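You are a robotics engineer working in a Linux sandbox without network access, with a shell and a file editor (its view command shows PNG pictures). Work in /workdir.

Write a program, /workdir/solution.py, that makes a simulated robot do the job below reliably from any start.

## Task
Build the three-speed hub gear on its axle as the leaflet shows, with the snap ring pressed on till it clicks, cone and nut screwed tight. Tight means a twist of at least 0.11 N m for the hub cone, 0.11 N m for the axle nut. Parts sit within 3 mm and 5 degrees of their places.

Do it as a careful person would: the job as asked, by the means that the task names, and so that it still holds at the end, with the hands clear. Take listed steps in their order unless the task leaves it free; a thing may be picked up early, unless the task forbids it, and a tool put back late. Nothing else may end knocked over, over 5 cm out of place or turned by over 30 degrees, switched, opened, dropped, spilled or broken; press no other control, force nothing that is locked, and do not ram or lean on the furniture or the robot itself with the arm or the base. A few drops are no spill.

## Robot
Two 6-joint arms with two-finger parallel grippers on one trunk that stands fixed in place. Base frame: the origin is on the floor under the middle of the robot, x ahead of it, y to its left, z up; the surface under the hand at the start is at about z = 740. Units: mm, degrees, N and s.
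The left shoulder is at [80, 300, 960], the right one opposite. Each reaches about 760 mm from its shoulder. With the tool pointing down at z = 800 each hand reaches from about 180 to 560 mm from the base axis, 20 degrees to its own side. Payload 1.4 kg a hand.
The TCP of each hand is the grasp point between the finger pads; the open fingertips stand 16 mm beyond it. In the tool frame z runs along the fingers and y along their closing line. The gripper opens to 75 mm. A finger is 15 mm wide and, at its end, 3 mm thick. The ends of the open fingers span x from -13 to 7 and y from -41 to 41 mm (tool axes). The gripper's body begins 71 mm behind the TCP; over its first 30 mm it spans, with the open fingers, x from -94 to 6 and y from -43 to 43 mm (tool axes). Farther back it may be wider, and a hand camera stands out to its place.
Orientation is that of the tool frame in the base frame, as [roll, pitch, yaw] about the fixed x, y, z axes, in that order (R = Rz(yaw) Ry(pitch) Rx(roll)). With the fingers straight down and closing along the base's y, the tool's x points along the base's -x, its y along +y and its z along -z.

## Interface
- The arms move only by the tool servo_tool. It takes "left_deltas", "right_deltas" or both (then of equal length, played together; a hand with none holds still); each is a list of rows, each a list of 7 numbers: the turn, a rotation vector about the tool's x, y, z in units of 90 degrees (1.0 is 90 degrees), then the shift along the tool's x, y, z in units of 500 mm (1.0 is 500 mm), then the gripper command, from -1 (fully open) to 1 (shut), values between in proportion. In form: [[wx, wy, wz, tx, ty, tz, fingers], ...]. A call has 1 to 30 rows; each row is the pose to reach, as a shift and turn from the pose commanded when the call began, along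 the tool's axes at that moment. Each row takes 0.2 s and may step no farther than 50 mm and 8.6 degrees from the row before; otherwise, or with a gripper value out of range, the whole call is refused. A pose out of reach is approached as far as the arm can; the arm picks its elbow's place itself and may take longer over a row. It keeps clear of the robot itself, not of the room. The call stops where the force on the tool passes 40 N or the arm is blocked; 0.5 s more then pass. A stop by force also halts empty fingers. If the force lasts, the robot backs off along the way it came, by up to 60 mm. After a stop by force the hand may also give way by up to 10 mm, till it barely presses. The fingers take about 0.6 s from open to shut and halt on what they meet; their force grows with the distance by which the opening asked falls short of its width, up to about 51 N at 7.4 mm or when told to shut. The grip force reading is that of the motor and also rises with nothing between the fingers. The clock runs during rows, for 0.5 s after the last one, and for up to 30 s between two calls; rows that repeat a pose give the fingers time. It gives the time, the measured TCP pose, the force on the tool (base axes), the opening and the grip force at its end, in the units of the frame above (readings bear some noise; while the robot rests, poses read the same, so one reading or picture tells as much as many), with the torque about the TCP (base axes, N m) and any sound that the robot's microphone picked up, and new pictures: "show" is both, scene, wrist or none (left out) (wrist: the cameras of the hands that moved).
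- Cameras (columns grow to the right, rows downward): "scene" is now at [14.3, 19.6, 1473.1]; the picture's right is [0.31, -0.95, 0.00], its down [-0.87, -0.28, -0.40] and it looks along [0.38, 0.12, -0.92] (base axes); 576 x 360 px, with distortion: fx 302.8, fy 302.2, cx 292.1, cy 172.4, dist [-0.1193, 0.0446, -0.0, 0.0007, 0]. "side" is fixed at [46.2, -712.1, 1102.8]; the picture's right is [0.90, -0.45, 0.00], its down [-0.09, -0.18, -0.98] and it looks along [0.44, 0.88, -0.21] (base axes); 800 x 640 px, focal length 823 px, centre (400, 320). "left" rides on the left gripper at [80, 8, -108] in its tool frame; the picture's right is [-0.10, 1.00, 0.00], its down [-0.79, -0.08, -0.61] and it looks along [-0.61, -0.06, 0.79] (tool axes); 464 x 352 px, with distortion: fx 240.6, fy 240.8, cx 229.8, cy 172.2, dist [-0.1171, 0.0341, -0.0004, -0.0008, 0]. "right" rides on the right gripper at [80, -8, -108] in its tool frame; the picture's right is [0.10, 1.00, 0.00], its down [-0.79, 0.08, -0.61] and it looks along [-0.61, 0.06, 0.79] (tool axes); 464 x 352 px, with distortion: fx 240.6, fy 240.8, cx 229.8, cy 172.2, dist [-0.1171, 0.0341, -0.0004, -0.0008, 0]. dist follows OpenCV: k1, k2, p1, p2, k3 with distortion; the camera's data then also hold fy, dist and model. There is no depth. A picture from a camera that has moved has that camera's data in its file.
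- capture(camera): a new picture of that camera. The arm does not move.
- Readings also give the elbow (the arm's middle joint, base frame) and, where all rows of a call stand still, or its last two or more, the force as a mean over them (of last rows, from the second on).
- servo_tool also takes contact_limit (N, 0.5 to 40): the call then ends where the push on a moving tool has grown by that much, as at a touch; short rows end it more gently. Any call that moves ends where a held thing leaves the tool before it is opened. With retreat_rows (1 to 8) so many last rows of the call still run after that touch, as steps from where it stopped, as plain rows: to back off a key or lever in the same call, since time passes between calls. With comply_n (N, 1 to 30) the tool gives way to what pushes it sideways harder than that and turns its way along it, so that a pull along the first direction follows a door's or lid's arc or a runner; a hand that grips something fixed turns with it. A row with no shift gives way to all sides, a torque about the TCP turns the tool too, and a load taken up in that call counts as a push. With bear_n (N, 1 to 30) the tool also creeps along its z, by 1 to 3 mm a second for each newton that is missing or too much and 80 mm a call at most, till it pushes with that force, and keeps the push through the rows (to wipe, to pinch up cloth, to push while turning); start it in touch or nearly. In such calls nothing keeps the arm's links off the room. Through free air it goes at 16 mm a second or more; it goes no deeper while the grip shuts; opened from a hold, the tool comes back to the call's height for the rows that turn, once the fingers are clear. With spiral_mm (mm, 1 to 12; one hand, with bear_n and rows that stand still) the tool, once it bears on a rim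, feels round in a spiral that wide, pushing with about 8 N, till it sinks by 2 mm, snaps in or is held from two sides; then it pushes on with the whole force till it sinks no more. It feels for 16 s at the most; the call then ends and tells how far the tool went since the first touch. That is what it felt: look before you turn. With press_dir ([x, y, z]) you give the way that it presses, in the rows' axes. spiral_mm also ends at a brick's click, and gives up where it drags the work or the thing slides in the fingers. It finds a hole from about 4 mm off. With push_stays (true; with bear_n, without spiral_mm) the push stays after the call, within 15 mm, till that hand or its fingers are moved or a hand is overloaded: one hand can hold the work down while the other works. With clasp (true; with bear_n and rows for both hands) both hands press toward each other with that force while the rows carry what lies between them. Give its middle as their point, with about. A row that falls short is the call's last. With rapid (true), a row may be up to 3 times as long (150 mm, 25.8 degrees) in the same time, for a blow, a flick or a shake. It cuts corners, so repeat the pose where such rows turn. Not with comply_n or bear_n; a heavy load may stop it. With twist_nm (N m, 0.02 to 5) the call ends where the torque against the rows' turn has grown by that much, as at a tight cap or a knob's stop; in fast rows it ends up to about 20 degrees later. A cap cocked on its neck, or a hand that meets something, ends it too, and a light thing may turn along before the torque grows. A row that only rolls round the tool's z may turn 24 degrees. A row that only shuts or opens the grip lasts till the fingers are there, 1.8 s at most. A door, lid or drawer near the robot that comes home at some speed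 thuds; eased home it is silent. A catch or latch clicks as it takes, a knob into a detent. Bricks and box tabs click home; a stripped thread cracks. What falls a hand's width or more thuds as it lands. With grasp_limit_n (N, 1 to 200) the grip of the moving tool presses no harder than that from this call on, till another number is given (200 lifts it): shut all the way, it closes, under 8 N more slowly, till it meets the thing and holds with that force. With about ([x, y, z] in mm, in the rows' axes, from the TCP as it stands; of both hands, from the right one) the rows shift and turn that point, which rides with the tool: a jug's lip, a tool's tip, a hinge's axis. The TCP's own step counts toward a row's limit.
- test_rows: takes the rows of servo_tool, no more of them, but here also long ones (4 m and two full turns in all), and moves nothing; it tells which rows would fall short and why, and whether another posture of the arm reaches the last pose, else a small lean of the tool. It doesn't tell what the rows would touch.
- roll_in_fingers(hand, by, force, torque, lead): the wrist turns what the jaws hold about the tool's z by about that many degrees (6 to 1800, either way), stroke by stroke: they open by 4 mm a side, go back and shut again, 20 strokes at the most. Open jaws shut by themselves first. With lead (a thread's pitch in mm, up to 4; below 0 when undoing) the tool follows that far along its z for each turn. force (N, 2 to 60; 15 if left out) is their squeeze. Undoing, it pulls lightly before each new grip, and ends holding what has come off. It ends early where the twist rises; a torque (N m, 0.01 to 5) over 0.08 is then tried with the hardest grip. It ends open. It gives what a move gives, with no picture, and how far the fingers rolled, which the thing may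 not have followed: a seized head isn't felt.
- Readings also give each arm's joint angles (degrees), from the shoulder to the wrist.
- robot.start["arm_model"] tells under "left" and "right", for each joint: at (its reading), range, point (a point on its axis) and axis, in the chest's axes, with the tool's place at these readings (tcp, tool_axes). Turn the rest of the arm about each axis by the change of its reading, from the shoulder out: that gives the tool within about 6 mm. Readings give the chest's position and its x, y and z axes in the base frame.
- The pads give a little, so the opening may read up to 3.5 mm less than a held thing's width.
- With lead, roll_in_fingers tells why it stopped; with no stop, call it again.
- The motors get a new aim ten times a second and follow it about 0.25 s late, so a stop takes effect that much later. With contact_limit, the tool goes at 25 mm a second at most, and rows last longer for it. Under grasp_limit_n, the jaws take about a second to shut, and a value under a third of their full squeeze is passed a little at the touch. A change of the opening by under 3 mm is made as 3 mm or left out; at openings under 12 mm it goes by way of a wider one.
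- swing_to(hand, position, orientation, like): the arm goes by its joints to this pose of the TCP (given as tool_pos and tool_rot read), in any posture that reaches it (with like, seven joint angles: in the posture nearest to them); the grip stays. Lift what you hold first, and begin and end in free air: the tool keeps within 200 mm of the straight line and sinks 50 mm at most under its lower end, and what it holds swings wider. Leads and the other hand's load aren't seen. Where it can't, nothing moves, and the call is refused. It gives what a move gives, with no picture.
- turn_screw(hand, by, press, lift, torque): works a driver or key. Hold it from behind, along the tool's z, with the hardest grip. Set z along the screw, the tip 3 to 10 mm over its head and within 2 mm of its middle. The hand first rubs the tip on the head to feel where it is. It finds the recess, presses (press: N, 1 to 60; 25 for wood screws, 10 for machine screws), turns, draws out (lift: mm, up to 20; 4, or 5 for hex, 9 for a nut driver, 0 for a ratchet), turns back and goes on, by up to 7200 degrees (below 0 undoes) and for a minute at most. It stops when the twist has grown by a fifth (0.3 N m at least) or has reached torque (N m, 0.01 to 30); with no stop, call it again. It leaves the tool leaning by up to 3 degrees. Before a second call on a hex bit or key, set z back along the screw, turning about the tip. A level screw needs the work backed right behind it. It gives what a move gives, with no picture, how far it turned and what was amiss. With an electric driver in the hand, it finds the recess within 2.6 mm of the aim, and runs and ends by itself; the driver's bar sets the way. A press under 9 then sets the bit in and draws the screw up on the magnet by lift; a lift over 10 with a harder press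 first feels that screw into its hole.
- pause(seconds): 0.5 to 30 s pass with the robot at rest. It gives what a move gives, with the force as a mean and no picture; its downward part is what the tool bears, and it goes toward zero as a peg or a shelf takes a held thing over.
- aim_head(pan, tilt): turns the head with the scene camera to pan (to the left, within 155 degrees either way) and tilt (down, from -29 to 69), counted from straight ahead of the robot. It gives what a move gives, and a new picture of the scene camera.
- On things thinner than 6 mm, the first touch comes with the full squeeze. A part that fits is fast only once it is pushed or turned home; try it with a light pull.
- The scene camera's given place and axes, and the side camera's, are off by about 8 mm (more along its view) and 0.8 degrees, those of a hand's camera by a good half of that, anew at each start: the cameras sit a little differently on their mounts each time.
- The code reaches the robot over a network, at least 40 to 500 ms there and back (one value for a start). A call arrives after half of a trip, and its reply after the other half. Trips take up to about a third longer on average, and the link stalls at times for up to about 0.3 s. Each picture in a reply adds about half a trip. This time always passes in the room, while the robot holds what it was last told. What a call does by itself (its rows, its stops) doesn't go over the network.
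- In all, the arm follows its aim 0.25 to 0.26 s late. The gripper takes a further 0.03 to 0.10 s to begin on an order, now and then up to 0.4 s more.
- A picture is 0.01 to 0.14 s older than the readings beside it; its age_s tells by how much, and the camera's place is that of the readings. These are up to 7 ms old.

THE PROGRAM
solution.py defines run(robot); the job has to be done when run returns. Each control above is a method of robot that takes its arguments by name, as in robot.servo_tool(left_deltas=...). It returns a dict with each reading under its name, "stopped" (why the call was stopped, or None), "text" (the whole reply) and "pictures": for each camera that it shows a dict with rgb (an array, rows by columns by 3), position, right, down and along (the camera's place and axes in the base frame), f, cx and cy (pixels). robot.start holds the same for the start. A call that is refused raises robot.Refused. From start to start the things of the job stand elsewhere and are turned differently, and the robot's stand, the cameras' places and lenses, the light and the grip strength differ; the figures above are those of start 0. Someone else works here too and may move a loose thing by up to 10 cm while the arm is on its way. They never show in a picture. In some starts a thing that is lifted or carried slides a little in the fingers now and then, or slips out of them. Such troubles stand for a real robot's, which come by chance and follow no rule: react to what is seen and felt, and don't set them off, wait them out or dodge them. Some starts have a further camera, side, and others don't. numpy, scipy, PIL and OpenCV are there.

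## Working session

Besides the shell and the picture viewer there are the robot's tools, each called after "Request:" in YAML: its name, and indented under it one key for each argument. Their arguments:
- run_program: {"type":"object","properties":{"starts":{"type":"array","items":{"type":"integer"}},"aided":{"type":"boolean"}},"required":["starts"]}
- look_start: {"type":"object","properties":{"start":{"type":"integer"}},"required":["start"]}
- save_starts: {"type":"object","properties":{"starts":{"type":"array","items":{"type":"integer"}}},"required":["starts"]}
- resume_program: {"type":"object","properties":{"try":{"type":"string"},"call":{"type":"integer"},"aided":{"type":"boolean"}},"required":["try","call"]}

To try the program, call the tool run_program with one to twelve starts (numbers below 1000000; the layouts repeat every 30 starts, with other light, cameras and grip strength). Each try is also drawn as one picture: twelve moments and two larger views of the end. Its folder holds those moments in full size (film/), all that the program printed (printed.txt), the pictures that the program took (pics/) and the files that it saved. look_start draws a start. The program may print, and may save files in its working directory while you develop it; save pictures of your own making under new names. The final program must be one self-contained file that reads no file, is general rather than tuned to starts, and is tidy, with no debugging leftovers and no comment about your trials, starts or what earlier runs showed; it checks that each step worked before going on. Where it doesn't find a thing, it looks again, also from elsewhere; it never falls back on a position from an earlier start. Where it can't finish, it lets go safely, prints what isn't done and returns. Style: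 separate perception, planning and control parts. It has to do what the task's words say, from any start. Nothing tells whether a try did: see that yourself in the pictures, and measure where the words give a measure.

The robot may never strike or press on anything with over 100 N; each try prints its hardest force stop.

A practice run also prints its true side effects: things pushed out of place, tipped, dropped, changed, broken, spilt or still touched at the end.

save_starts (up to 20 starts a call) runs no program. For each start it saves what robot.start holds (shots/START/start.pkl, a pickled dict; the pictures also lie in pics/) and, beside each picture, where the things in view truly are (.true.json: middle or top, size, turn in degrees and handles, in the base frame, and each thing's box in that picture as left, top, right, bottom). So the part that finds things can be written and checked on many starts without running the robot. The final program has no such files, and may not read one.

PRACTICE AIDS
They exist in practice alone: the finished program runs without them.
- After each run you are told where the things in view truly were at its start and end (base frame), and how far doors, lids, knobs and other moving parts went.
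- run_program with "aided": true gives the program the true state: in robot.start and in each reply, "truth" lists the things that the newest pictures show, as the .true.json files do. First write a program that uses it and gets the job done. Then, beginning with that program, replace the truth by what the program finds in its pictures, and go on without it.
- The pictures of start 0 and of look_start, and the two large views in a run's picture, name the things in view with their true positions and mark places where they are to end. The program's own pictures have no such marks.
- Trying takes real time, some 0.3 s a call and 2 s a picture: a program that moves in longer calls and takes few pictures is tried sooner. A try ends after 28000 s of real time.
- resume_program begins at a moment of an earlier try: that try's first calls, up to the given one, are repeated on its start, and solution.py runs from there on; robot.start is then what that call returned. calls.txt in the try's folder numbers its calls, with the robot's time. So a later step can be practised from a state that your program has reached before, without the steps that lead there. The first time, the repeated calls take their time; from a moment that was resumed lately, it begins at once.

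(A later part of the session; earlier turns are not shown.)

```bash
cd /workdir && cat src/20_kinematics* src/50_planning*
```

```text
# ---------------------------------------------------------------------------
# Kinematics
# ---------------------------------------------------------------------------

class Chain:
    """Nominal kinematics of one arm. Joints: swivel, shoulder, elbow, wrist pitch, yaw and roll."""

    AXES = (2, 1, 1, 1, 0, 2)
    MASSES = np.array([0.0, 1.47, 0.98, 0.47, 0.40, 0.70])

    def __init__(self, model, chest):
        real = [i for i, axis in enumerate(model["axis"]) if norm(axis) > 0.5]
        points = np.array(model["point"])[real] + chest
        axes = np.array(model["axis"])[real]
        tool = frame(np.array(model["tcp"]) + chest, rot(rotvec(np.array(model["tool_axes"]).T)))
        wrist = points[5] + axes[5] * np.dot(points[4] - points[5], axes[5])
        self.base = np.r_[points[0, :2], points[1, 2]]
        self.links = np.zeros((6, 3))
        self.links[0] = self.base
        self.links[1, 0] = norm(points[1] - self.base)
        self.links[2:5, 2] = [norm(points[2] - points[1]), norm(points[3] - points[2]), norm(wrist - points[3])]
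        self.tip = -apply(inv(tool), wrist)
        self.centres = np.r_[self.links[1:] / 2, [UP * 0.45 * self.tip[2]]]
        at = self.joints(tool)
        signs = np.sign([np.dot(T[:3, k], a) for T, k, a in zip(self.frames(at), self.AXES, axes)])
        travel = np.array(model["range"])[real] - np.array(model["at"])[real, None]
        self.limits = np.sort(at[:, None] + signs[:, None] * travel, axis=1)
        self.limits[2, 0] = 0.0

    def frames(self, q):
        """Frames of the six links and of the tool."""
        T, out = np.eye(4), []
        for link, axis, angle in zip(self.links, self.AXES, np.radians(q)):
            i, j = (axis + 1) % 3, (axis + 2) % 3
            step = frame(link)
            step[i, i] = step[j, j] = math.cos(angle)
            step[j, i] = math.sin(angle)
            step[i, j] = -step[j, i]
            T = T @ step
            out.append(T)
        return np.array(out + [T @ frame(self.tip)])

    def tool(self, q):
        return self.frames(q)[6]

    def joints(self, T):
        """Joint angles for a tool pose; out of reach the elbow comes out straight."""
        wrist = T[:3, 3] - T[:3, :3] @ self.tip - self.base
        swivel = math.atan2(wrist[1], wrist[0])
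        cos, sin = math.cos(swivel), math.sin(swivel)
        ahead, aside = cos * T[0] + sin * T[1], cos * T[1] - sin * T[0]
        lean = math.atan2(ahead[2], T[2, 2]) % (2 * math.pi)
        upper, fore, hand = self.links[2:5, 2]
        out = math.hypot(wrist[0], wrist[1]) - self.links[1, 0] - hand * math.sin(lean)
        up = wrist[2] - hand * math.cos(lean)
        elbow = math.acos(min(1, max(-1, (out ** 2 + up ** 2 - upper ** 2 - fore ** 2) / (2 * upper * fore))))
        shoulder = math.atan2(out, up) - math.atan2(fore * math.sin(elbow), upper + fore * math.cos(elbow))
        yaw = -math.asin(min(1, max(-1, aside[2])))
        return np.degrees([swivel, shoulder, elbow, lean - shoulder - elbow, yaw, math.atan2(aside[0], aside[1])])

    def margin(self, q):
        """Degrees between the joints and their nearest limit."""
        return min((q - self.limits[:, 0]).min(), (self.limits[:, 1] - q).min())

    def axes(self, frames):
        return frames[np.arange(6), :3, self.AXES]

    def gravity(self, q):
        """Torque (N m) of the arm's own weight about each joint."""
        frames = self.frames(q)
        centres = np.einsum("nij,nj->ni", frames[:6, :3, :3], self.centres) + frames[:6, :3, 3]
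        mass = np.cumsum(self.MASSES[::-1])[::-1]
        moment = np.cumsum((centres * self.MASSES[:, None])[::-1], axis=0)[::-1] - mass[:, None] * frames[:6, :3, 3]
        axes = self.axes(frames)
        return 9.81e-3 * (moment[:, 0] * axes[:, 1] - moment[:, 1] * axes[:, 0])

    def torques(self, q, force, moment=(0, 0, 0)):
        """Joint torques (N m) with which the TCP exerts a force and a moment."""
        frames = self.frames(q)
        levers = (frames[6, :3, 3] - frames[:6, :3, 3]) / 1000
        return (self.axes(frames) * (np.cross(levers, force) + moment)).sum(1)


# ---------------------------------------------------------------------------
# Planning: grasps, clear ways and places to watch from
# ---------------------------------------------------------------------------

Grip = collections.namedtuple("Grip", "width tip pitch force")
Grip.__doc__ = "Width between the pads, height of the fingertips on the part, the pitch that suits best, and the squeeze."
GRIPS = {CAGE: Grip(47.2, 10, 47, 45), PIN: Grip(5, 19, 44, 35), PINION: Grip(14.8, 1.5, 36, 45),
         PLATE: Grip(44, 0, 36, 45), CLUTCH: Grip(15, 8, 28, 45), GEAR_RING: Grip(56, 24, 32, 50),
         SPRING: Grip(14, 8, 28, 45), PAWL: Grip(12, 8, 44, 40), BALL_RING: Grip(58, 8, 28, 50),
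         DRIVER: Grip(35.2, 17, 28, 45), SPROCKET: Grip(58, 0, 20, 45), SNAP_RING: Grip(43.6, 0.5, 20, 30),
         RACE: Grip(23.6, 0, 24, 35), CONE: Grip(22.5, 4, 20, 45), NUT: Grip(16.6, 2.5, 20, 45)}
HOVER = 45.0
GAP_AT_AXLE = 0.5


def grasp(kind, foot, azimuth, pitch):
    """The tool pose at which the fingertips pinch a part that stands on foot."""
    R = leaning(foot, azimuth, pitch)[:3, :3]
    share = np.clip(0.5 + pitch / 60, 0.1, 0.9)
    tips = FINGERTIP @ R.T
    pinch = np.r_[(share * tips[0] + (1 - share) * tips[1])[:2], tips[:, 2].min() - GRIPS[kind].tip]
    return frame(foot - pinch, R)


def grasp_azimuths(part):
    """The azimuths from which the fingers close squarely on a standing part."""
    step, phase = {PAWL: (180, 90), NUT: (60, 0), SPROCKET: (180 / 13, 7)}.get(part.kind, (12, 0))
    return yaw_of(part.pose) + phase + np.arange(0, 359.9, step)


@functools.lru_cache(maxsize=None)
def hand_planes(opening):
    """The bounding planes of the hand's bodies, those of all but the fingers with an allowance."""
    solids = [planes + (0, 0, 0, -3 * (corners[:, 2].min() < -100)) for planes, corners in hand_shape(opening).solids]
    return np.concatenate(solids), np.cumsum([0] + [len(planes) for planes in solids[:-1]])


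class Room:
    """The free space round one hand."""

    def __init__(self, bodies, points=()):
        self.points = np.concatenate([apply(pose, shape.cloud) for shape, pose in bodies] + list(points))
        self.tree = cKDTree(self.points)

    def clearance(self, tool, opening, load=None):
        """About how far (up to 30 mm) the hand, and the load that it holds, keep from everything."""
        planes, starts = hand_planes(round(opening))
        near = self.points[self.tree.query_ball_point(apply(tool, (0, 0, -95)), 165)]
        gap = min(30, apply(tool, np.concatenate(hand_shape(round(opening)).hulls[6:]))[:, 2].min() - TABLE - 3)
        if len(near):
            near = apply(inv(tool), near)
            near = near[(np.abs(near[:, 1]) < 92) & (near[:, 2] < 47)]
            gap = np.maximum.reduceat(near @ planes[:, :3].T + planes[:, 3], starts, axis=1).min(initial=gap)
        if load is not None:
            gap = min(gap, self.tree.query(apply(tool, load), distance_upper_bound=30)[0].min())
        return gap


def arm_cloud(arm, joints=None):
    """Points on the hand and the forearm, grown a little."""
    frames = arm.chain.frames((arm.posture.joints if joints is None else joints) + arm.body.errors[:6])
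    links = [a + np.outer(np.linspace(0, 1, 8), b - a) for a, b in zip(frames[1:4, :3, 3], frames[2:5, :3, 3])]
    around = np.r_[np.eye(3), -np.eye(3)] * 45
    return np.r_[apply(frames[6], hand_shape(round(arm.opening / 25) * 25).cloud), (np.concatenate(links)[:, None] + around).reshape(-1, 3)]


Way = collections.namedtuple("Way", "arm pick place opening")


class Planner:
    """Chooses how to take a part and how to bring it to its place."""

    def __init__(self, bench, arms):
        self.bench, self.arms = bench, arms

    def room(self, without=(), other=None):
        return Room([(PEDESTAL, np.eye(4))] + self.bench.bodies(without),
                    [self.bench.clutter] + ([] if other is None else [arm_cloud(other)]))

    @staticmethod
    def reaches(arm, tool, margin=4):
        joints = arm.body.joints(tool)
        return arm.chain.margin(joints) > margin and joints[2] > 2.5 * margin + 5

    def leeway(self, arm, room, tool, opening, rise):
        """How far the hand keeps from everything as it comes straight down to the pose from so high above it."""
        if not all(self.reaches(arm, raised(tool, height)) for height in (0, rise)):
            return -np.inf
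        return min(room.clearance(raised(tool, height), opening) - 0.04 * height for height in (0, 8, 18, 30, rise))

    @staticmethod
    def askew(arm, tool):
        """By how many degrees the hand points away from straight out."""
        return wrap(azimuth_of(tool) - heading(tool[:3, 3] - arm.chain.base))

    def picks(self, part, pitches):
        """All grasps on a standing part that an arm reaches, each with its cost."""
        for arm, azimuth, pitch in itertools.product(self.arms, grasp_azimuths(part), pitches):
            tool = grasp(part.kind, part.pose[:3, 3], azimuth, pitch)
            if abs(self.askew(arm, tool)) < 75 and self.reaches(arm, tool):
                yield abs(pitch - pitches[0]) + 0.12 * abs(self.askew(arm, tool)), arm, tool

    def placings(self, arm, site, hold):
        """The tool poses that seat a held part, each with its cost, the handiest first."""
        found = []
        for yaw in np.arange(0, 359.9, site.step.period or 8):
            seat = site.seat(yaw)
            tool = seat @ inv(hold)
            askew, aside = abs(self.askew(arm, tool)), site.eccentric * abs(wrap(azimuth_of(tool) - heading(self.bench.axle - seat[:3, 3])))
            if askew < 46 and aside < 21:
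                found.append((0.2 * askew + 0.3 * aside + 0.04 * max(0, norm((seat[:3, 3] - arm.chain.base)[:2]) - 480), tool))
        return sorted(found, key=lambda one: one[0])

    def seats(self, arm, room, step, tool):
        """Whether the hand can bring the part of a step down to the tool pose."""
        rise = max(step.entries) - step.height + 10
        return self.leeway(arm, room, tool, loose_for(step.kind), rise) > GAP_AT_AXLE

    def placing(self, arm, room, site, hold):
        return next((tool for _, tool in self.placings(arm, site, hold) if self.seats(arm, room, site.step, tool)), None)

    def presented(self, arm, site):
        """The site as it will be once its carrier is turned to face the arm."""
        if not site.eccentric:
            return site
        axle, carrier = self.bench.axle, site.carrier
        turn = heading(arm.chain.base - axle) - heading(site.seat()[:3, 3] - axle)
        return site._replace(carrier=Part(carrier.kind, turned(carrier.pose, UP * turn, axle)))

    def way(self, part, site, without=()):
        """The handiest grasp that takes the part from where it stands to the site."""
        root = site.movable[:1] * site.eccentric
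        room, options = self.room([part, *without, *(self.bench.riders(root[0]) if root else ())]), []
        for cost, arm, pick in self.picks(part, pitches_for(part.kind)):
            options += [(cost + more, arm, pick, place) for more, place in self.placings(arm, self.presented(arm, site), inv(pick) @ part.pose)[:1]]
        for _, arm, pick, place in sorted(options, key=lambda option: option[0]):
            if self.leeway(arm, room, pick, wide_for(part.kind), HOVER) > 5 and self.seats(arm, room, site.step, place):
                return Way(arm, pick, place, wide_for(part.kind))
        return None

    def set_downs(self, arm, part, hold):
        """The tool poses that stand a held part on a bare spot, the handiest first."""
        room, axle, bare = self.room([part]), self.bench.axle, self.bench.bare
        gaps = room.tree.query(np.c_[bare, np.full(len(bare), TABLE + 8)])[0] - part.kind.radius
        reaches = np.array([np.linalg.norm(bare - one.chain.base[:2], axis=1) for one in self.arms])
        costs = np.abs(reaches.min(0) - 420) + 0.4 * np.linalg.norm(bare - axle[:2], axis=1) - 3 * np.minimum(gaps, 60)
        for spot in bare[[i for i in np.argsort(costs) if gaps[i] > 28]]:
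            for askew in 0, -30, 30:
                tool = upright((*spot, TABLE), heading(spot - arm.chain.base[:2]) + askew - azimuth_of(inv(hold))) @ inv(hold)
                if self.leeway(arm, room, tool, wide_for(part.kind), HOVER) > 8:
                    yield tool

    def detour(self, part, site):
        """The safest grasp that takes the part to a bare spot from which there is a way to the site."""
        room, options = self.room([part]), []
        for cost, arm, pick in self.picks(part, (20, 10, 30, 0, 40, -10, 48, -20)):
            for opening in wide_for(part.kind), wide_for(part.kind) - 6:
                leeway = self.leeway(arm, room, pick, opening, HOVER)
                if leeway > 0:
                    options.append((0.15 * cost - min(leeway, 8) - opening / 3, arm, pick, opening))
        options.sort(key=lambda option: option[0])
        for _, arm, pick, opening in options[:3] + options[3::len(options) // 6 + 1]:
            hold = inv(pick) @ part.pose
            for place in itertools.islice(self.set_downs(arm, part, hold), 12):
                if self.way(Part(part.kind, place @ hold), site, [part]):
                    return Way(arm, pick, place, opening)
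        raise Setback(f"there is no way to take the {part.kind.name}")

    def stroke(self, arm, part, pitch):
        """The bearings between which the hand can hold a part on the axle, and the tool pose for each bearing."""
        room, foot = self.room([part]), np.r_[self.bench.axle[:2], part.pose[2, 3]]
        ahead = heading(foot - arm.chain.base)

        def tool(azimuth):
            return grasp(part.kind, foot, azimuth, pitch)

        def free(azimuth):
            return self.leeway(arm, room, tool(azimuth), wide_for(part.kind), 30) > GAP_AT_AXLE

        ends = [list(itertools.takewhile(free, ahead + side * np.arange(0, 46, 5)))[-1:] for side in (-1, 1)]
        return (ends[0][0], ends[1][0], tool) if all(ends) else None

    def vantage(self, arm, joints):
        """The swivel (in joint readings) to a place beside a hovering hand, from where its camera gains depth."""
        room = self.room(other=arm.other)
        step = np.eye(6)[0] * np.degrees(10 / norm((arm.body.tool_at(joints)[:3, 3] - arm.chain.base)[:2]))

        def free(side):
            steps = (joints + side * k * step for k in range(1, 10))
            return len(list(itertools.takewhile(lambda q: room.clearance(arm.body.tool_at(q), 60) > 8, steps)))

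        near = np.sign(arm.aim[0] - joints[0])
        side = max((near, -near), key=free)
        return side * free(side) * step

    def lifted(self, arm, joints):
        """Joint readings for a pose high above this one, drawn in as far as need be."""
        tool = arm.body.tool_at(joints)
        inward = -direction(heading(tool[:3, 3] - arm.chain.base))
        for back, steeper in sorted(itertools.product(range(-120, 241, 30), range(-30, 31, 10)), key=lambda x: abs(x[0]) + 3 * abs(x[1])):
            high = shifted(turned(tool, np.cross(UP, inward) * steeper, tool[:3, 3]), inward * back + UP * max(0, TABLE + 225 - tool[2, 3]))
            if self.reaches(arm, high):
                return arm.body.joints(high)
        return joints

    def route(self, arm, goal, load=None):
        """Joint readings through which the arm swings to the goal clear of everything."""
        room, start = self.room([arm.load], arm.other), arm.aim

        def gap(joints):
            return room.clearance(arm.body.tool_at(joints), arm.opening, load)

        def clear(a, b):
            n = math.ceil(np.abs(b - a).max() / 1.5) + 1
            return all(gap(q) > min(20, *(free + 0.5 * np.abs(q - end).max() for end, free in ends))
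                       for q in np.linspace(a, b, n + 1)[1:-1])

        ends = [(start, gap(start) - 3), (goal, gap(goal) - 3)]
        up, over = self.lifted(arm, start), self.lifted(arm, goal)
        back = [np.r_[q[0], arm.rest[1:]] for q in (start, goal)]
        for vias in [], [up], [over], [up, over], [up, *back, over], [*back, over], [up, *back], back:
            stops = [start, *vias, goal]
            if all(clear(a, b) for a, b in zip(stops, stops[1:])):
                return stops[1:]
        raise Setback(f"the {arm.side} arm has no clear way")

    def lookout(self, arm, tools, points):
        """Joint readings from which the idle arm sees the points well while the other hand works at the tool poses."""
        busy = [arm_cloud(arm.other, arm.other.body.joints(tool)) for tool in tools]
        room, target, options = Room([(PEDESTAL, np.eye(4))] + self.bench.bodies(), [self.bench.clutter] + busy), np.mean(points, 0), []
        ahead, working = heading(target - arm.chain.base), azimuth_of(tools[-1])
        for distance, swing, aside, down in itertools.product((190, 210, 230, 255, 285, 330, 420), range(-60, 61, 15), (-30, 0, 30), (22, 32)):
            across = abs(math.sin(math.radians(ahead + swing - working)))
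            tool = leaning(target, ahead + swing + aside, 52.3 - down + (8 if aside else 20))
            eye = target - distance * (direction(ahead + swing) * math.cos(math.radians(down)) - UP * math.sin(math.radians(down)))
            options.append((min(across, 0.9) / (distance + 60) * (1 + abs(aside) / 200 + down / 400), shifted(tool, eye - (tool @ arm.body.mount)[:3, 3])))
        for _, tool in sorted(options, key=lambda option: -option[0]):
            if self.reaches(arm, tool) and room.clearance(tool, 0) > 20:
                eye = (tool @ arm.body.mount)[:3, 3]
                if not hand_shape(0, False).hides(apply(inv(tool), points), apply(inv(tool), eye), 3).any():
                    return arm.body.joints(tool)
        raise Setback("there is no place to watch from")


def pitches_for(kind):
    best = GRIPS[kind].pitch
    return [best + change for change in (0, 3, -3, 6, -6, 10, -10, 14, 18, 22) if best + change <= 52]


def loose_for(kind):
    """The opening that lets a part go."""
    return max(13, GRIPS[kind].width + 7)


def wide_for(kind):
    """The opening with which the fingers come down round a part."""
    return min(Arm.WIDE, GRIPS[kind].width + 16)
```

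```bash
cd /workdir && cat src/60_arm* src/70_handling*
```

```text
# ---------------------------------------------------------------------------
# Control: one arm
# ---------------------------------------------------------------------------

class Setback(Exception):
    """A step did not go as planned; it may be tried again."""


def camera_pose(picture):
    axes = np.array([picture["right"], picture["down"], picture["along"]], float).T
    return frame(picture["position"], Rotation.from_matrix(axes).as_matrix())


class Arm:
    """Moves one hand to true poses, making up for the friction and the softness of its joints."""

    LOST_MOTION = np.array([0.03, 0.26, 0.02, 0.58, 0.45, 0.5]) + BACKLASH
    STIFFNESS = np.radians([250, 250, 300, 10, 10, 10])
    WIDE = 75.0

    def __init__(self, robot, side):
        self.robot, self.side = robot, side
        self.sign = 1 if side == "left" else -1
        self.chain = Chain(robot.start["arm_model"][side], np.array(robot.start["chest position"]))
        self.reply = robot.start
        self.commanded = self.reading
        self.body = Body(self.chain, inv(self.reading) @ camera_pose(robot.start["pictures"][side]))
        self.aim, self.lead, self.trim = self.chain.joints(self.reading), np.zeros(6), np.zeros(6)
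        self.play = np.zeros(6)
        self.asked_opening = self.WIDE
        self.other = self.load = self.hold = None
        self.rest = self.outlook(-20, 300, 975, 0)

    @property
    def reading(self):
        R = Rotation.from_euler("xyz", self.reply[self.side + "_tool_rot"], degrees=True).as_matrix()
        return frame(self.reply[self.side + "_tool_pos"], R)

    @property
    def posture(self):
        return Posture(self.chain.joints(self.reading), self.play)

    @property
    def tool(self):
        return self.body.tool(self.posture)

    @property
    def opening(self):
        return self.reply[self.side + "_opening"]

    @property
    def stance(self):
        return Stance(self.body, self.posture, self.opening)

    def outlook(self, inward, reach, height, pitch, twisted=0):
        """Joint readings for a pose given by its bearing toward the other arm and its distance from the shoulder."""
        position = np.r_[self.chain.base[:2] + direction(-self.sign * inward)[:2] * reach, height]
        return self.chain.joints(leaning(position, -self.sign * (inward + twisted), pitch))

    def _take(self, reply):
        before = self.posture.joints
        self.reply = self.other.reply = reply
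        self.play = np.clip(self.play + (self.posture.joints - before) / BACKLASH, -1, 1)
        return reply

    def look(self, still=False):
        if not still:
            self._take(self.robot.pause(seconds=0.5))
        picture = self.robot.capture(camera=self.side)["pictures"][self.side]
        return HandView(picture, self.stance, self.other.stance)

    def reset(self, joints):
        """Swings to the joint readings through free air, which also makes the commanded pose known."""
        goal = self.chain.tool(joints)
        angles = Rotation.from_matrix(goal[:3, :3]).as_euler("xyz", degrees=True)
        self._take(self.robot.swing_to(hand=self.side, position=goal[:3, 3].tolist(), orientation=angles.tolist()))
        self.commanded, self.aim, self.lead = goal, joints, np.zeros(6)

    def _send(self, commands, **options):
        """Plays joint commands as rows."""
        poses = [self.commanded]
        for goal in map(self.chain.tool, commands):
            step = untwist(inv(poses[-1]) @ goal)
            n, start = math.ceil(max(norm(step[:3]) / 45, norm(step[3:]) / 8, 1)), poses[-1]
            poses += [between(start, goal, (k + 1) / n) for k in range(n)]
        fingers = 1 - 2 * self.asked_opening / self.WIDE
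        for first in range(1, len(poses), 30):
            chunk = poses[first:first + 30]
            steps = [untwist(inv(self.commanded) @ pose) for pose in chunk]
            rows = [[*(step[3:] / 90).tolist(), *(step[:3] / 500).tolist(), fingers] for step in steps]
            reply = self._take(self.robot.servo_tool(**{self.side + "_deltas": rows}, show="none", **options))
            self.commanded = chunk[-1]
            if reply["stopped"]:
                self.commanded = self.reading
                self.aim, self.lead, self.trim = self.chain.joints(self.reading), np.zeros(6), np.zeros(6)
                raise Setback(f"the {self.side} arm stopped: {reply['stopped']}")
            if any(key.startswith(self.side + " hand") for key in reply):
                self.trim = np.zeros(6)
                self.reset(self.chain.joints(self.reading))
                raise Setback(f"the {self.side} arm fell short")

    def follow(self, path, push=0.0, **options):
        """Runs through joint readings, one a row, and pushes down with so many newtons on the way."""
        commands, run = [], np.zeros(6)
        for joints, force in zip(path, np.broadcast_to(push, len(path))):
            step = joints + self.trim - self.aim
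            self.lead = np.clip(self.lead + 8 * step, -self.LOST_MOTION, self.LOST_MOTION)
            self.aim, run = joints + self.trim, np.where(step * run < 0, step, run + step)
            commands.append(self.aim + self.lead + self.chain.torques(joints, -force * UP) / self.STIFFNESS)
        self._send(commands, **options)
        self.play = np.where(np.abs(run) > 0.8, np.sign(run), self.play)

    def swing(self, *stops):
        """Moves by the joints through the stops, easing in and out."""
        stops = np.array([self.aim - self.trim, *stops])
        self.trim = self.trim * (self.load is not None) * (0, 0, 0, 1, 0, 0)
        way = np.r_[0, np.cumsum(np.abs(np.diff(stops, axis=0)).max(1) + 1e-6)]
        parts = eased(math.ceil(way[-1] / 5) + 2) * way[-1]
        self.follow(np.array([np.interp(parts, way, joint) for joint in stops.T]).T)

    @property
    def goal(self):
        """The true pose that the tool was last sent to."""
        return self.body.tool_at(self.aim - self.trim)

    def trace(self, poses, push=0.0, **options):
        """Runs through true tool poses, one a row."""
        self.follow([self.body.joints(pose) for pose in poses], push, **options)

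    def glide(self, goal, speed=60.0, **options):
        """Moves the tool along a straight line, at so many millimetres a second."""
        start = self.goal
        step = untwist(inv(start) @ goal)
        n = math.ceil(max(norm(step[:3]) / (0.2 * speed), norm(step[3:]) / 4)) + 1
        self.trace([between(start, goal, part) for part in eased(n)], **options)

    def learn(self, share=0.7):
        """Takes a share of what the joints fall short of their aim in free air into the trim."""
        change = share * (self.aim - self.trim - self.body.joints(self.tool))
        self.trim = np.clip(self.trim + change, -4, 4)

    def settle(self, goal, within=1.0, tries=2, speed=60.0):
        """Glides to a pose in free air and trims the joints till the readings agree."""
        self.glide(goal, speed)
        for _ in range(tries):
            if norm(apply(self.tool, FINGERTIP[0]) - apply(goal, FINGERTIP[0])) < within:
                break
            self.learn()
            self.trace([goal] * 2)

    def grip(self, opening, **options):
        self.asked_opening = float(np.clip(opening, 0, self.WIDE))
        self._send([self.chain.joints(self.commanded)] * 3, **options)


def eased(n):
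    parts = np.arange(1, n + 1) / n
    return parts - 0.7 * np.sin(2 * np.pi * parts) / (2 * np.pi)


# ---------------------------------------------------------------------------
# Control: taking parts and setting them down
# ---------------------------------------------------------------------------

SWEEP = [(240, 945, -10, [(-45, 0), (-10, 0), (25, -10), (60, -25)]),
         (370, 940, -3, [(68, -25), (42, -10), (15, 25), (-12, 0), (-40, 0)]),
         (470, 930, 15, [(-25, 0), (0, -10), (20, 25), (44, -10)])]


SEARCH = [(-0.3, 0), (-0.5, 0), (-0.8, 0.7), (-0.8, -0.7), (0.4, 0), (-1.5, 0), (0, 1.2), (0, -1.2)]


class Hands:
    """Both arms, with what they know of the bench."""

    def __init__(self, robot):
        self.arms = [Arm(robot, "left"), Arm(robot, "right")]
        self.arms[0].other, self.arms[1].other = self.arms[::-1]
        self.bench = self.planner = self.background = None

    def sweep(self):
        views = []
        for arm in self.arms:
            for reach, height, pitch, bearings in SWEEP:
                for inward, twisted in bearings:
                    arm.swing(arm.outlook(inward, reach, height, pitch, twisted))
                    views.append(arm.look())
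            arm.swing(arm.rest)
        return views

    def get_acquainted(self):
        for arm in self.arms:
            arm.reset(arm.rest)
        views = self.sweep()
        for arm in self.arms:
            arm.body.find_mount([view.picture for view in views if view.own.body is arm.body][::2], Arm.WIDE)
        self.bench = Bench(calibrate([arm.body for arm in self.arms], [view.update() for view in views]))
        self.planner = Planner(self.bench, self.arms)
        self.bench.take_stock(views)

    def travel(self, arm, joints):
        load = None if arm.load is None else apply(arm.hold, np.concatenate(arm.load.kind.shape.hulls))
        route = self.planner.route(arm, joints, load)
        arm.reset(arm.aim)
        arm.swing(*route)

    def retire(self, arm):
        if np.abs(arm.aim - arm.rest).max() > 3:
            self.travel(arm, arm.rest)

    def locate(self, part, views, doubt):
        """Fits a part at rest to views of one hand; the hand may be off by some millimetres in height too."""
        kind, pose, others = part.kind, part.pose, self.bench.bodies([part])
        if part in self.bench.on_tray:
            self.register_on_tray(views, part)
        if doubt > 3:
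            spans = [doubt * view.focal[0] / norm(pose[:3, 3] - view.pose[:3, 3]) for view in views]
            pose = np.mean([slid(view, pose, match(view, kind.shape, pose, span, others)[0]) for view, span in zip(views, spans)], 0)
        for view in views:
            view.slack = 0.6
        found = fit(kind.shape, pose, spread((doubt, doubt, 1.5), (0.4, 0.4, 8), pose), views, others, (5, 4, 3, 2, 2))
        part.pose = by_marks(kind, found.pose, views[:2], others)[0] if kind.marks else found.pose
        note("locate", part, views, found.score)
        return found.score

    def register_on_tray(self, views, part):
        """Corrects the views by the tray; the last one keeps its place, and the tray moves to suit it."""
        shape, tray = joined([(TRAY, self.bench.tray)] + [one.body for one in self.bench.on_tray], self.bench.tray), self.bench.tray
        seen = [sight(view.update(), shape, tray, 3).pose for view in views]
        for view, pose in zip(views, seen):
            view.pose = seen[-1] @ inv(pose) @ view.pose

    def close_in(self, part, way):
        """Brings the open fingers down round a part by sight."""
        arm, azimuth, pitch = way.arm, azimuth_of(way.pick), pitch_of(way.pick)
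        turn = azimuth - yaw_of(part.pose)
        self.retire(arm.other)
        hover = arm.body.joints(raised(way.pick, HOVER))
        aside = self.planner.vantage(arm, hover)
        self.travel(arm, hover + aside)
        arm.grip(way.opening)
        arm.swing(hover + 0.85 * aside)
        views = [arm.look()]
        arm.swing(hover)
        for heights, doubt in ((HOVER, 16), 10), ((9,), 2):
            views.append(arm.look())
            if self.locate(part, views, doubt) < 0.4:
                raise Setback(f"the {part.kind.name} is not where it was")
            if part.kind in (PAWL, NUT, SPROCKET):
                azimuth = yaw_of(part.pose) + turn
            tool = grasp(part.kind, part.pose[:3, 3], azimuth, pitch)
            for height in heights:
                arm.settle(raised(tool, height), 1.0 + height / 12)
        for _ in range(3):
            arm.glide(tool, 25)
            miss = apply(arm.tool, FINGERTIP[0]) - apply(tool, FINGERTIP[0])
            note("closed in", miss)
            if norm(miss[:2]) < 2.2 and miss[2] < 2.5:
                return
            tool = raised(tool, np.clip(miss[2], 0, 1.5))
            arm.settle(raised(tool, 9))
        raise Setback(f"the fingers do not get round the {part.kind.name}")

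    def take(self, part, way):
        """Grips a part and lifts it."""
        arm, grip = way.arm, GRIPS[part.kind]
        self.close_in(part, way)
        arm.hold = inv(arm.tool) @ part.pose
        arm.hold[1, 3] = 0
        arm.grip(0, grasp_limit_n=grip.force)
        note("gripped", arm.opening, grip.width)
        if not -3.6 < arm.opening - grip.width < 2.5:
            raise Setback(f"the fingers missed the {part.kind.name}")
        arm.load = part
        (self.bench.on_tray if part in self.bench.on_tray else self.bench.loose).remove(part)
        arm.glide(raised(arm.goal, HOVER))
        arm.learn(0.5)

    def set_down(self, arm, tool):
        """Stands the held part on the bench."""
        part = arm.load
        pose = upright((*(tool @ arm.hold)[:2, 3], TABLE), yaw_of(tool @ arm.hold))
        self.retire(arm.other)
        self.travel(arm, arm.body.joints(raised(pose, HOVER) @ inv(arm.hold)))
        arm.settle(raised(pose, 9) @ inv(arm.hold), 1.5)
        for height in np.arange(3, -10, -2.0):
            arm.glide(raised(pose, height) @ inv(arm.hold), 15)
            note("down", height, (arm.tool @ arm.hold - pose)[:3, 3])
            if (arm.tool @ arm.hold)[2, 3] - TABLE > height + 1.8 and height < 3:
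                break
        part.pose = upright((*(arm.tool @ arm.hold)[:2, 3], TABLE), yaw_of(pose))
        self.let_go(arm, HOVER)
        self.bench.loose.append(part)

    def gauge(self, arm, free=(), doubt=3.6):
        """Measures the held part and the free parts of the stack; gives the hold with the hand's own error in it."""
        part, views = arm.load, [arm.look(), arm.other.look(still=True)]
        views[1].attend(self.background, [one.body for one in self.bench.built])
        gauge = Gauge(self.bench, views, apply(arm.tool, FINGERTIP[0]), free)
        gauge.register(part, arm.hold)
        if part is not None:
            gauge.add_held(part, gauge.find_held(part.kind, arm.hold, doubt))
        if free and free[0].kind.marks:
            gauge.find_turn(free[0])
        gauge.solve()
        good = all(rider.score > 0.35 or rider.samples < 15 for rider in gauge.riders.values())
        if good:
            gauge.accept()
        note("gauge", part or free[-1], views, gauge.riders[part or free[-1]].score, None if good else gauge.riders[part or free[-1]].pose, "|", np.array([rider.score for rider in gauge.riders.values()]), round(gauge.fingers.score, 2), "" if part is None else (inv(gauge.tool) @ gauge.riders[part].pose)[:3, 3].round(1), *[(untwist(one.pose)[[0, 1, 2, 5]] - np.r_[self.bench.axle, 0]).round(1) for one in free if one is not free[-1] or part])
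        if not good:
            raise Setback("the parts at the axle do not look as they should")
        if part is not None:
            arm.hold = inv(gauge.tool) @ part.pose
            return inv(arm.tool) @ part.pose

    def watch(self, arm, tools, heights):
        """Brings the idle arm to where it sees the axle while this one works at the tool poses."""
        points = self.bench.axle + np.outer(heights, UP)
        joints = self.planner.lookout(arm.other, tools, points)
        if arm.other.opening > 20:
            arm.other.grip(0)
        self.travel(arm.other, joints)
        self.background = arm.other.look()
        if arm.load is not None:
            self.background.blockers.append((arm.load.kind.shape, arm.tool @ arm.hold))

    def turn(self, arm, part, angle):
        """Turns a part on the axle, stroke by stroke."""
        grip = GRIPS[part.kind]
        strokes = ((one, self.planner.stroke(one, part, pitch)) for one in (arm, arm.other) for pitch in pitches_for(part.kind))
        arm, (low, high, tool) = next(((one, found) for one, found in strokes if found and found[1] - found[0] >= 30))
        count = math.ceil(abs(angle) / (high - low))
        arc = (low + high) / 2 + angle / count * (eased(math.ceil(abs(angle) / count / 3) + 2) - 0.5)
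        start = (low + high - angle / count) / 2
        note("turn", arm.side, angle, low, high, count)
        self.retire(arm.other)
        self.travel(arm, arm.body.joints(raised(tool(start), AXLE_TOP + TABLE - part.pose[2, 3])))
        arm.grip(wide_for(part.kind))
        for stroke in range(count):
            if stroke:
                arm.trace([tool(azimuth) for azimuth in arc[::-2]])
            arm.settle(tool(start), 1.5)
            arm.grip(0, grasp_limit_n=15)
            before = azimuth_of(arm.tool)
            note("gripped", arm.opening, grip.width)
            arm.trace([tool(azimuth) for azimuth in arc])
            self.bench.move(part, turned(part.pose, UP * wrap(azimuth_of(arm.tool) - before), part.pose[:3, 3]))
            note("turned", untwist(inv(arm.goal) @ arm.tool), yaw_of(part.pose))
            arm.grip(wide_for(part.kind))
        arm.glide(raised(arm.goal, AXLE_TOP + TABLE - part.pose[2, 3]), 100)

    def present(self, arm, step, hold):
        """An empty site of the step that the arm can reach with this hold, turned toward it if need be."""
        for _ in range(3):
            sites, room = self.bench.sites(step), self.planner.room()
            for site in sites:
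                if self.planner.placing(arm, room, site, hold) is not None:
                    return site
            if not sites[0].eccentric:
                break
            facing = heading(arm.chain.base - self.bench.axle)
            angle = min((wrap(facing - heading(site.seat()[:3, 3] - self.bench.axle)) for site in sites), key=abs)
            self.turn(arm, sites[0].movable[0], angle - np.clip(angle, -15, 15))
        raise Setback(f"the {step.kind.name} cannot be brought to its place")

    def bring(self, arm, site):
        """Carries the held part over the axle and gauges it there, under the other hand's eye; gives the hold."""
        step, place = site.step, self.planner.placing(arm, self.planner.room([arm.load]), site, arm.hold)
        if place is None:
            raise Setback(f"the {step.kind.name} is held so that it cannot be seated")
        above = AXLE_TOP + 12 - step.height
        waiting = shifted(raised(place, above + 14), direction(azimuth_of(place)) * -35)
        self.travel(arm, arm.body.joints(waiting))
        self.watch(arm, [waiting] + [raised(place, height) for height in (above, above / 2, 0)], (30, step.height, AXLE_TOP + 20))
        arm.glide(raised(place, above))
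        hold = self.gauge(arm, site.movable, 9)
        note("hold", untwist(arm.hold)[:3], untwist(inv(grasp(step.kind, np.zeros(3), 0, pitch_of(arm.tool))))[:3])
        return hold

    def line_up(self, arm, tool, within):
        """Comes down to just above a tool pose, again and again till the readings put the part within so much of it."""
        for _ in range(6):
            arm.trace([raised(tool, 7)] * 2 + [raised(tool, height) for height in (5, 3.5, 2.5)])
            miss = rot(-UP * azimuth_of(tool)) @ (arm.tool @ arm.hold - raised(tool, 2.5) @ arm.hold)[:3, 3]
            note("lined", miss)
            if (np.abs(miss) < (1.3 * within, within, 1.5)).all():
                return
            arm.learn(0.3 if norm(miss) < 2 else 0.6)

    def enter(self, arm, site, entry, hold):
        """Gets the held part's foot past a height at which the fit becomes tight; gives the hold."""
        part = arm.load

        def tool(height, offset=(0, 0)):
            aside = rot(UP * azimuth_of(arm.goal)) @ (*offset, 0)
            return shifted(site.seat(yaw_of(part.pose), entry + height), aside) @ inv(hold)

        if site.eccentric:
            arm.glide(tool(part.pose[2, 3] - TABLE - entry - 3, (-5, 0)))
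            arm.glide(tool(9, (-5, 0)))
        for offset in SEARCH:
            if offset is not SEARCH[0] or part.pose[2, 3] - TABLE > entry + 20:
                arm.glide(tool(4.5), 30)
                hold = self.gauge(arm, site.movable)
            self.line_up(arm, tool(0, offset), 0.7)
            arm.trace([tool(height, offset) for height in (1.5, 0.5, -0.5, -1.5, -2.5, -3.5, -4.5)])
            reached = rot(-UP * azimuth_of(arm.goal)) @ (arm.tool @ hold - tool(0) @ hold)[:3, 3]
            note("ENTER", part.kind.name, entry, reached, arm.reply[arm.side + "_wrist_force"])
            if reached[2] < -2:
                found = self.gauge(arm, site.movable)
                miss = (part.pose - tool(0) @ hold)[:3, 3]
                if miss[2] < -2 and norm(miss[:2]) < 3:
                    return found
        raise Setback(f"the {part.kind.name} does not go in")

    def sink(self, arm, site, height, hold):
        """Lowers the held part bit by bit to a height; gives the height at which it rests."""
        start = (arm.goal @ hold)[2, 3] - TABLE
        for goal in np.linspace(start, height, math.ceil(abs(start - height) / 8) + 1)[1:]:
            arm.glide(site.seat(yaw_of(arm.load.pose), goal) @ inv(hold), 20)
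            if (arm.tool @ hold)[2, 3] - TABLE > goal + 3.5:
                break
        return (arm.tool @ hold)[2, 3] - TABLE

    def lower(self, arm, site, hold):
        """Lowers the held part through its fits on to its seat."""
        part, step = arm.load, site.step
        for entry in step.entries:
            hold = self.enter(arm, site, entry, hold)
        for _ in range(3):
            height = self.sink(arm, site, step.height - 1, hold)
            seat = site.seat(yaw_of(part.pose))
            note("SEAT", part.kind.name, (arm.tool @ hold - seat)[:3, 3], arm.reply[arm.side + "_wrist_force"])
            if height < step.height + 2:
                part.pose = seat
                return
            hold = self.enter(arm, site, max(height, step.height + 3.5), hold)
        raise Setback(f"the {part.kind.name} does not go home")

    def let_go(self, arm, rise):
        arm.trim = np.zeros(6)
        arm.trace([arm.tool] * 2)
        arm.grip(loose_for(arm.load.kind))
        arm.load = None
        arm.glide(raised(arm.goal, rise), 40)

    def mount(self, step):
        """Fetches one part of a step and seats it."""
        site = self.bench.sites(step)[0]
        parts = [part for part in self.bench.on_tray + self.bench.loose if part.kind is step.kind and not part.lying]
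        part, way = next(((part, way) for part in parts for way in [self.planner.way(part, site)] if way), (parts[0], None))
        if way is None:
            way = self.planner.detour(part, site)
            note("detour", step.kind.name, way.arm.side, pitch_of(way.pick), self.planner.askew(way.arm, way.pick), way.place[:3, 3], way.opening)
            self.take(part, way)
            self.set_down(way.arm, way.place)
            return
        arm = way.arm
        note("way", step.kind.name, arm.side, pitch_of(way.pick), self.planner.askew(arm, way.pick), self.planner.askew(arm, way.place))
        site = self.present(arm, step, inv(way.pick) @ part.pose)
        self.take(part, way)
        hold = self.bring(arm, site)
        checkpoint(f"over{len(self.bench.built)}", (arm, site, hold))
        self.finish(arm, site, hold)

    def finish(self, arm, site, hold):
        part, step = arm.load, site.step
        self.lower(arm, site, hold)
        self.let_go(arm, 25)
        part.carrier = site.carrier if site.eccentric or step.period else None
        self.bench.built.append(part)
        self.gauge(arm, [*part.carriers[::-1], part])
        arm.glide(raised(arm.goal, max(0, AXLE_TOP - 15 - step.height)), 100)
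        checkpoint(f"built{len(self.bench.built) - 1}")


def pitch_of(tool):
    return np.degrees(np.arctan2(tool[:3, 2] @ direction(azimuth_of(tool)), -tool[2, 2]))
```

```bash
cd /workdir && cat dev/devkit.py dev/x1.py dev/sn.py dev/dv.py dev/ed.py dev/t4.py build.py; ls runs | tail -20
```

```text
import pickle,sys,os,time,copyreg,traceback
np.set_printoptions(precision=2,suppress=True,linewidth=200)
NAMED={k:v for k,v in globals().items() if isinstance(v,(Kind,Shape))}
NAMED.update({k+'.shape':v.shape for k,v in list(NAMED.items()) if isinstance(v,Kind)})
NAME_OF={id(v):k for k,v in NAMED.items()}
class Dev: calls=0;robot=None;hands=None;shots=[];n=0;t0=time.time()
class Counted:
    def __init__(s,r):s.r=r;s.start=r.start;s.Refused=r.Refused
    def __getattr__(s,k):
        def f(**kw):
            Dev.calls+=1;o=getattr(s.r,k)(**kw)
            for key in o:
                if any(w in key for w in('sound','heard','microphone')):print('  SOUND',Dev.calls,key,o[key],file=LOGF)
            return o
        return f
class P(pickle.Pickler):
    def persistent_id(s,o):
        if isinstance(o,Counted):return 'robot'
        if isinstance(o,type) and globals().get(o.__name__) is o:return 'class '+o.__name__
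        return NAME_OF.get(id(o))
    def reducer_override(s,o):
        if isinstance(o,View):return(object.__new__,(type(o),),{k:v for k,v in o.__dict__.items() if k not in('image','slopes','contrast','clear')})
        if isinstance(o,Shape):return(object.__new__,(Shape,),{k:v for k,v in o.__dict__.items() if k not in('cloud','hulls')})
        return NotImplemented
class U(pickle.Unpickler):
    def persistent_load(s,k):return Dev.robot if k=='robot' else globals()[k[6:]] if k.startswith('class ') else NAMED[k]
def dump(o,f):
    with open(f,'wb') as h:P(h,4).dump(o)
def undump(f):return U(open(f,'rb')).load()
def checkpoint(name,extra=None):
    Dev.hands.extra=extra;Dev.hands.n=Dev.n
    dump((Dev.calls,Dev.hands),f'cp_{name}.pkl');print('checkpoint',name,'call',Dev.calls,'t',round(time.time()-Dev.t0),file=LOGF,flush=True)
LOGF=sys.stdout
def note(tag,*a):
    if a and isinstance(a[0],Part):
        part,views,score=a[:3];pose=a[3] if len(a)>3 and a[3] is not None else part.pose;b=Dev.hands.bench;Dev.n+=1
        dump((tag,part.kind,pose,views,[x for x in b.bodies([part])]),f'n{Dev.n:03d}.pkl')
        rel=untwist(pose)-np.r_[b.axle,0,0,0]
        print(f'[{Dev.n} c{Dev.calls}]',tag,part.kind.name,round(score,2),rel[:3].round(1),'tilt',(pose[:2,2]*57.3).round(1),'yaw',round(yaw_of(pose),1),*a[4:],file=LOGF,flush=True)
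    else:print(f'   c{Dev.calls}',tag,*[round(x,1) if isinstance(x,float) else x.round(1) if isinstance(x,np.ndarray) else x for x in a],file=LOGF,flush=True)
def _follow(s,path,*a,_f=Arm.follow,**k):
    _f(s,path,*a,**k)
    with open('moves.txt','a') as f:print(Dev.calls,s.sign,int(s.load is not None),len(path),*np.r_[s.aim,s.trim,s.lead,s.posture.joints,s.play].round(3),file=f)
Arm.follow=_follow
def begin(robot,resume=None):
    global LOGF
    LOGF=open('log.txt','w');Dev.robot=Counted(robot)
    if resume:
        Dev.calls,Dev.hands=undump(resume);Dev.n=getattr(Dev.hands,'n',0)
    else:Dev.hands=Hands(Dev.robot)
    return Dev.hands
def run(robot):
    h=begin(robot,'/workdir/runs/032_start0/cp_built11.pkl');b=h.bench;out=[]
    room=h.planner.room()
    for part in b.loose+b.on_tray:
        if part.kind not in(PAWL,DRIVER,BALL_RING,SPROCKET,CONE,NUT):continue
        V=[];top=part.pose[:3,3]+UP*(part.kind.height*(not part.lying)+8)
        for arm in h.arms:
            ok=[]
            for pitch,askew in ((-25,0),(-20,50),(-20,-50),(0,-45),(0,45),(5,0),(22,-40),(22,40),(42,0),(42,40),(42,-40)):
                az=heading(top-arm.chain.base)+askew;T=grasp(PLATE,top+direction(az)*15,az,pitch)
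                if h.planner.leeway(arm,room,T,75,30)>6:ok.append(T)
            if part.kind not in(PAWL,DRIVER):ok=ok[::3]
            if ok:h.retire(arm.other);arm.grip(75)
            for T in ok:
                h.travel(arm,arm.body.joints(T));V.append(arm.look())
        out.append((part,V));note(part.kind.name,part.lying,len(V))
    dump(out,'close.pkl')
# show notes: sn.py rundir n n n ... [s=scale] [w=size] [c=cols] [raw]
from dv import *
o=dict(s='3',w='400',c='4');A=[a for a in sys.argv[2:] if a.isdigit()];o.update(a.split('=') for a in sys.argv[2:] if '=' in a)
ims=[];d=sys.argv[1] if '/' in sys.argv[1] else '../runs/'+sys.argv[1]
for n in map(int,A):
    tag,kind,pose,views,bodies=undump(f'{d}/n{n:03d}.pkl');c=apply(pose,UP*kind.height/2)
    for v in views[-2:] if 'last' not in sys.argv else views[-1:]:
        near=[b for b in bodies if norm((b[1][:3,3]-c)[:2])<45]
        m=draw(v,[] if 'raw' in sys.argv else [(kind.shape,pose)]+near,float(o['s']),c,(int(o['w']),)*2);
        if 'nov' in sys.argv and getattr(v,'novelty',None) is not None:
            ims.append(m);v.rgb=np.uint8(np.dstack([v.novelty]*3)*200);m=draw(v,[(kind.shape,pose)],float(o['s']),c,(int(o['w']),)*2)
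        cv2.putText(m,str(n),(3,14),0,.5,(255,255,0));ims.append(m)
mont(ims,int(o['c']),'../pics/a.png')
from lib import *
import pickle,glob,sys,json
from mont import mont
from scipy.spatial import cKDTree
np.set_printoptions(precision=2,suppress=True,linewidth=200)
def campose(p):
    u,_,v=np.linalg.svd(np.array([p['right'],p['down'],p['along']],float).T);return frame(p['position'],u@v)
def toolpose(r,s): return frame(r[s+'_tool_pos'],Rotation.from_euler('xyz',r[s+'_tool_rot'],degrees=True).as_matrix())
def draw(view,items,scale=3,about=None,size=(300,300),flip=True,gamma=.75):
    m=cv2.resize((255*(view.rgb/255.)**gamma).astype(np.uint8),None,fx=scale,fy=scale,interpolation=cv2.INTER_CUBIC)
    C=[(255,0,0),(255,0,255),(0,0,255),(0,160,255)]
    for i,(s,T) in enumerate(items):
        uv=view.edges(s,T,[o for j,o in enumerate(items) if j!=i])[1]
        for u in uv:cv2.circle(m,tuple((((u+.5)*scale-.5)*16).astype(int)),10,C[i%4],-1,cv2.LINE_AA,4)
    if about is not None:m=cv2.getRectSubPix(m,size,tuple(np.clip(view.project(about)[0],0,[463,351])*scale))
    return m[::-1,::-1].copy() if flip else m
class Frozen:
    def __init__(s):s.c=[];s.i=None
    def __enter__(s):
        s.old=Shape._samples
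        def f(sh,L,m):
            if s.i is None:s.c.append(s.old(sh,L,m));return s.c[-1]
            s.i+=1;return s.c[s.i-1]
        Shape._samples=f;return s
    def __exit__(s,*a):Shape._samples=s.old
def dimfit(build,D,obs,cov,fixed=(),iters=5,reach=2,dsig=1.5,quiet=False):
    """obs: list of [views,pose]"""
    D=dict(D);keys=[k for k in D if k not in fixed];obs=[list(o) for o in obs];ns=lambda d:type('d',(),d)
    for it in range(iters):
        with Frozen() as F:
            sh=build(ns(D));alt=[]
            for k in keys:F.i=0;alt.append(build(ns({**D,k:D[k]+.02})))
        A=np.eye(len(keys))/dsig**2;b=np.zeros(len(keys));rs=[];sc=[]
        for o in obs:
            for v in o[0]:v.slack=.01
            f=fit(sh,o[1],cov,o[0],(),(reach+1,reach));T=o[1]=f.pose;sc.append(f.score);R=[]
            for v in o[0]:
                P,uv,n,w=v.edges(sh,T)
                if len(P)==0:continue
                off,g=v.seek(uv,n,reach);eye=(inv(T)@v.pose)[:3,3];allp=sh.edges(eye)[0]
                idx=cKDTree(allp).query(P)[1]
                K=np.array([((v.project(apply(T,a.edges(eye)[0][idx]))-uv)*n).sum(1)/.02 for a in alt]).T
                R.append(np.c_[-off,w*g/(1+(off/(reach/2.5))**2)**2,v.gradients(T,P,n),K])
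            if not R:continue
            R=np.concatenate(R);r,w,J,K=R[:,0],R[:,1],R[:,2:8],R[:,8:]
            Hi=np.linalg.inv(J.T@(J*w[:,None])+np.linalg.inv(cov));B=K.T@(J*w[:,None])
            A+=K.T@(K*w[:,None])-B@Hi@B.T;b+=K.T@(w*r)-B@Hi@(J.T@(w*r));rs.append(np.sqrt((w*r*r).sum()/(w.sum()+1e-9)))
        for k,x in zip(keys,-np.linalg.solve(A,b)):D[k]+=x
    if not quiet:print('rms',np.mean(rs).round(2),'score',np.mean(sc).round(2),'dict('+','.join(f'{k}={v:.2f}' for k,v in D.items())+')')
    return D,obs,build(ns(D))
def offline(f):
    st,L=pickle.load(open(f,'rb'));B={}
    for s in('left','right'):
        B[s]=Body(Chain(st['arm_model'][s],np.array(st['chest position'])),inv(toolpose(st,s))@campose(st['pictures'][s]));m=B[s].mount
        sc=B[s].find_mount([l[4] for l in L if l[1]==s and l[0]=='sweep'][:12:2],75);B[s].mscore=sc
    def mk():
        V=[]
        for tag,s,po,r,pic in L:
            o='left' if s=='right' else 'right'
            v=HandView(pic,Stance(B[s],Posture(*po),r[s+'_opening']),Stance(B[o],Posture(B[o].chain.joints(toolpose(r,o)),np.zeros(6)),r[o+'_opening']));v.tag=tag;V.append(v)
        return V
    return st,B,mk
def truth(n):
    T={}
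    for f in glob.glob(f'/workdir/shots/{n}/pics/*.true.json'):
        for t in json.load(open(f))['things']:T[t['name'],tuple(t['centre'])]=t
    return list(T.values())
import os
def _p(f):return '/workdir/'+(f if '/' in f else 'src/'+f)
def sub(f,a,b):
    f=_p(f);s=open(f).read()
    if s.count(a)!=1:print('FAILED',f,a[:70],s.count(a));return
    open(f,'w').write(s.replace(a,b))
def span(f,a,b,new):
    f=_p(f);s=open(f).read()
    if s.count(a)!=1 or (b and b not in s[s.index(a)+1:]):print('FAILED',f,a[:70],s.count(a));return
    i=s.index(a);j=s.index(b,i+1) if b else len(s);open(f,'w').write(s[:i]+new+s[j:])
def add(f,t):open(_p(f),'a').write(t)
from dv import *
ims=[]
def pawl(g):
    half=np.array([(g.l-g.a,-g.w),(g.l,g.c-g.w),(g.l,g.w)])
    return Shape(1).prism(np.r_[half,-half],0,g.H)
def driver(g): return Shape().cylinder(g.a,0,g.f0).cylinder(g.R,g.f0,g.f1).cylinder(g.r,g.f1,g.H).circle(g.c,g.H).circle(g.b,g.d)
def driver(g):
    s=Shape().cylinder(g.a,0,g.f0).cylinder(g.R,g.f0,g.f1).cylinder(g.r,g.f1,g.H).circle(g.c,g.H);return s
K={PAWL:(pawl,dict(l=6,w=2.5,c=2.5,a=3,H=14),('H',)),DRIVER:(driver,dict(a=14.3,f0=10,R=21.5,f1=14,r=17.6,H=28,c=12.7),('R','H')),
   CONE:(lambda g:Shape(1).cylinder(g.r,0,g.f,rims=(1,0)).cylinder(g.R,g.f,g.H).circle(g.b,g.H),dict(R=11.5,H=13,b=4.5,r=9,f=3),()),BALL_RING:(lambda g:tube(g.R,g.H,g.b),dict(R=29,H=20,b=16),('R',)),
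   NUT:(lambda g:Shape(1).prism(ngon(g.R,6),0,g.H).circle(g.b,g.H),dict(R=9.6,H=8.8,b=4.8),('H',))}
for part,V in undump('../runs/033_start0/close.pkl'):
    if part.kind not in K or not V:continue
    b,D,fixed=K[part.kind];sh=b(type('d',(),D));obs=[];c=part.pose
    for v in V:
        best=max(((match(v,sh,T,14,step=1),T) for T in [c@upright((0,0,0),y) for y in (np.arange(-40,41,8) if part.kind.period else [0])]),key=lambda x:x[0][1])
        T=slid(v,best[1],best[0][0]);obs.append([[v],fit(sh,T,spread((3,3,1),(.5,.5,5)),[v]).pose])
    print(part.kind.name,end=' ');D,obs,sh=dimfit(b,D,obs,spread((3,3,3 if part.kind in(DRIVER,BALL_RING) else .5),(.5,.5,5)),fixed,8,2.5)
    print([round(yaw_of(o[1])) for o in obs],np.array([o[1][:3,3] for o in obs]).std(0))
    for o in obs:ims.append(draw(o[0][0],[(sh,o[1])],7 if part.kind is PAWL else 2.5 if part.kind.radius>25 else 3.2 if part.kind.radius>15 else 6,apply(o[1],[0,0,D['H']/2]),(300,300),gamma=.7))
mont(ims,6,'../pics/a.png')
#['name'],tuple(t['size'])) for n in range(6) for t in truth(n)})
#!/usr/bin/env python3
import sys,glob
s=''.join(open(f).read() for f in sorted(glob.glob('/workdir/src/*.py'))).rstrip()+'\n'
kit='\n\n'+open('/workdir/dev/devkit.py').read()
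open('/workdir/dev/lib.py','w').write(s+kit)
if sys.argv[1:]:s+=kit
for f in sys.argv[1:]: s+='\n\n'+open('/workdir/dev/'+f).read()
compile(s,'solution.py','exec')
open('/workdir/solution.py','w').write(s)
014_start8
015_start0
016_start0
017_start0
018_start0
019_start0
020_start0
021_start0
022_start0
023_start0
024_start0
025_start0
026_start0
027_start0
028_start0
029_start0
030_start0
031_start0
032_start0
033_start0
```

```bash
cd /workdir && ./build.py x1.py && cd dev && rm -f ../pics/a.png && python t4.py; ls ../pics | head -30
```

```text
axle nut rms 0.27 score 0.72 dict(R=9.65,H=8.80,b=4.96)
[41, 40, 40, 43] [0.78 0.73 0.7 ]
hub cone rms 0.27 score 0.81 dict(R=11.72,H=12.90,b=4.41,r=9.57,f=2.58)
[0, 0, 0] [2.84 3.67 1.33]
sprocket driver rms 0.35 score 0.76 dict(a=13.06,f0=9.45,R=21.50,f1=14.01,r=17.50,H=28.00,c=12.78)
[0] [0. 0. 0.]
ball ring rms 0.4 score 0.67 dict(R=29.00,H=20.49,b=14.88)
[0] [0. 0. 0.]
pawl rms 0.3 score 0.68 dict(l=6.04,w=2.50,c=2.05,a=2.63,H=14.00)
[60, 56, 49, 88, 60, 60, 58, 57] [3.52 5.87 1.25]
a.png
b.png
m_scene.png
m_side.png
```

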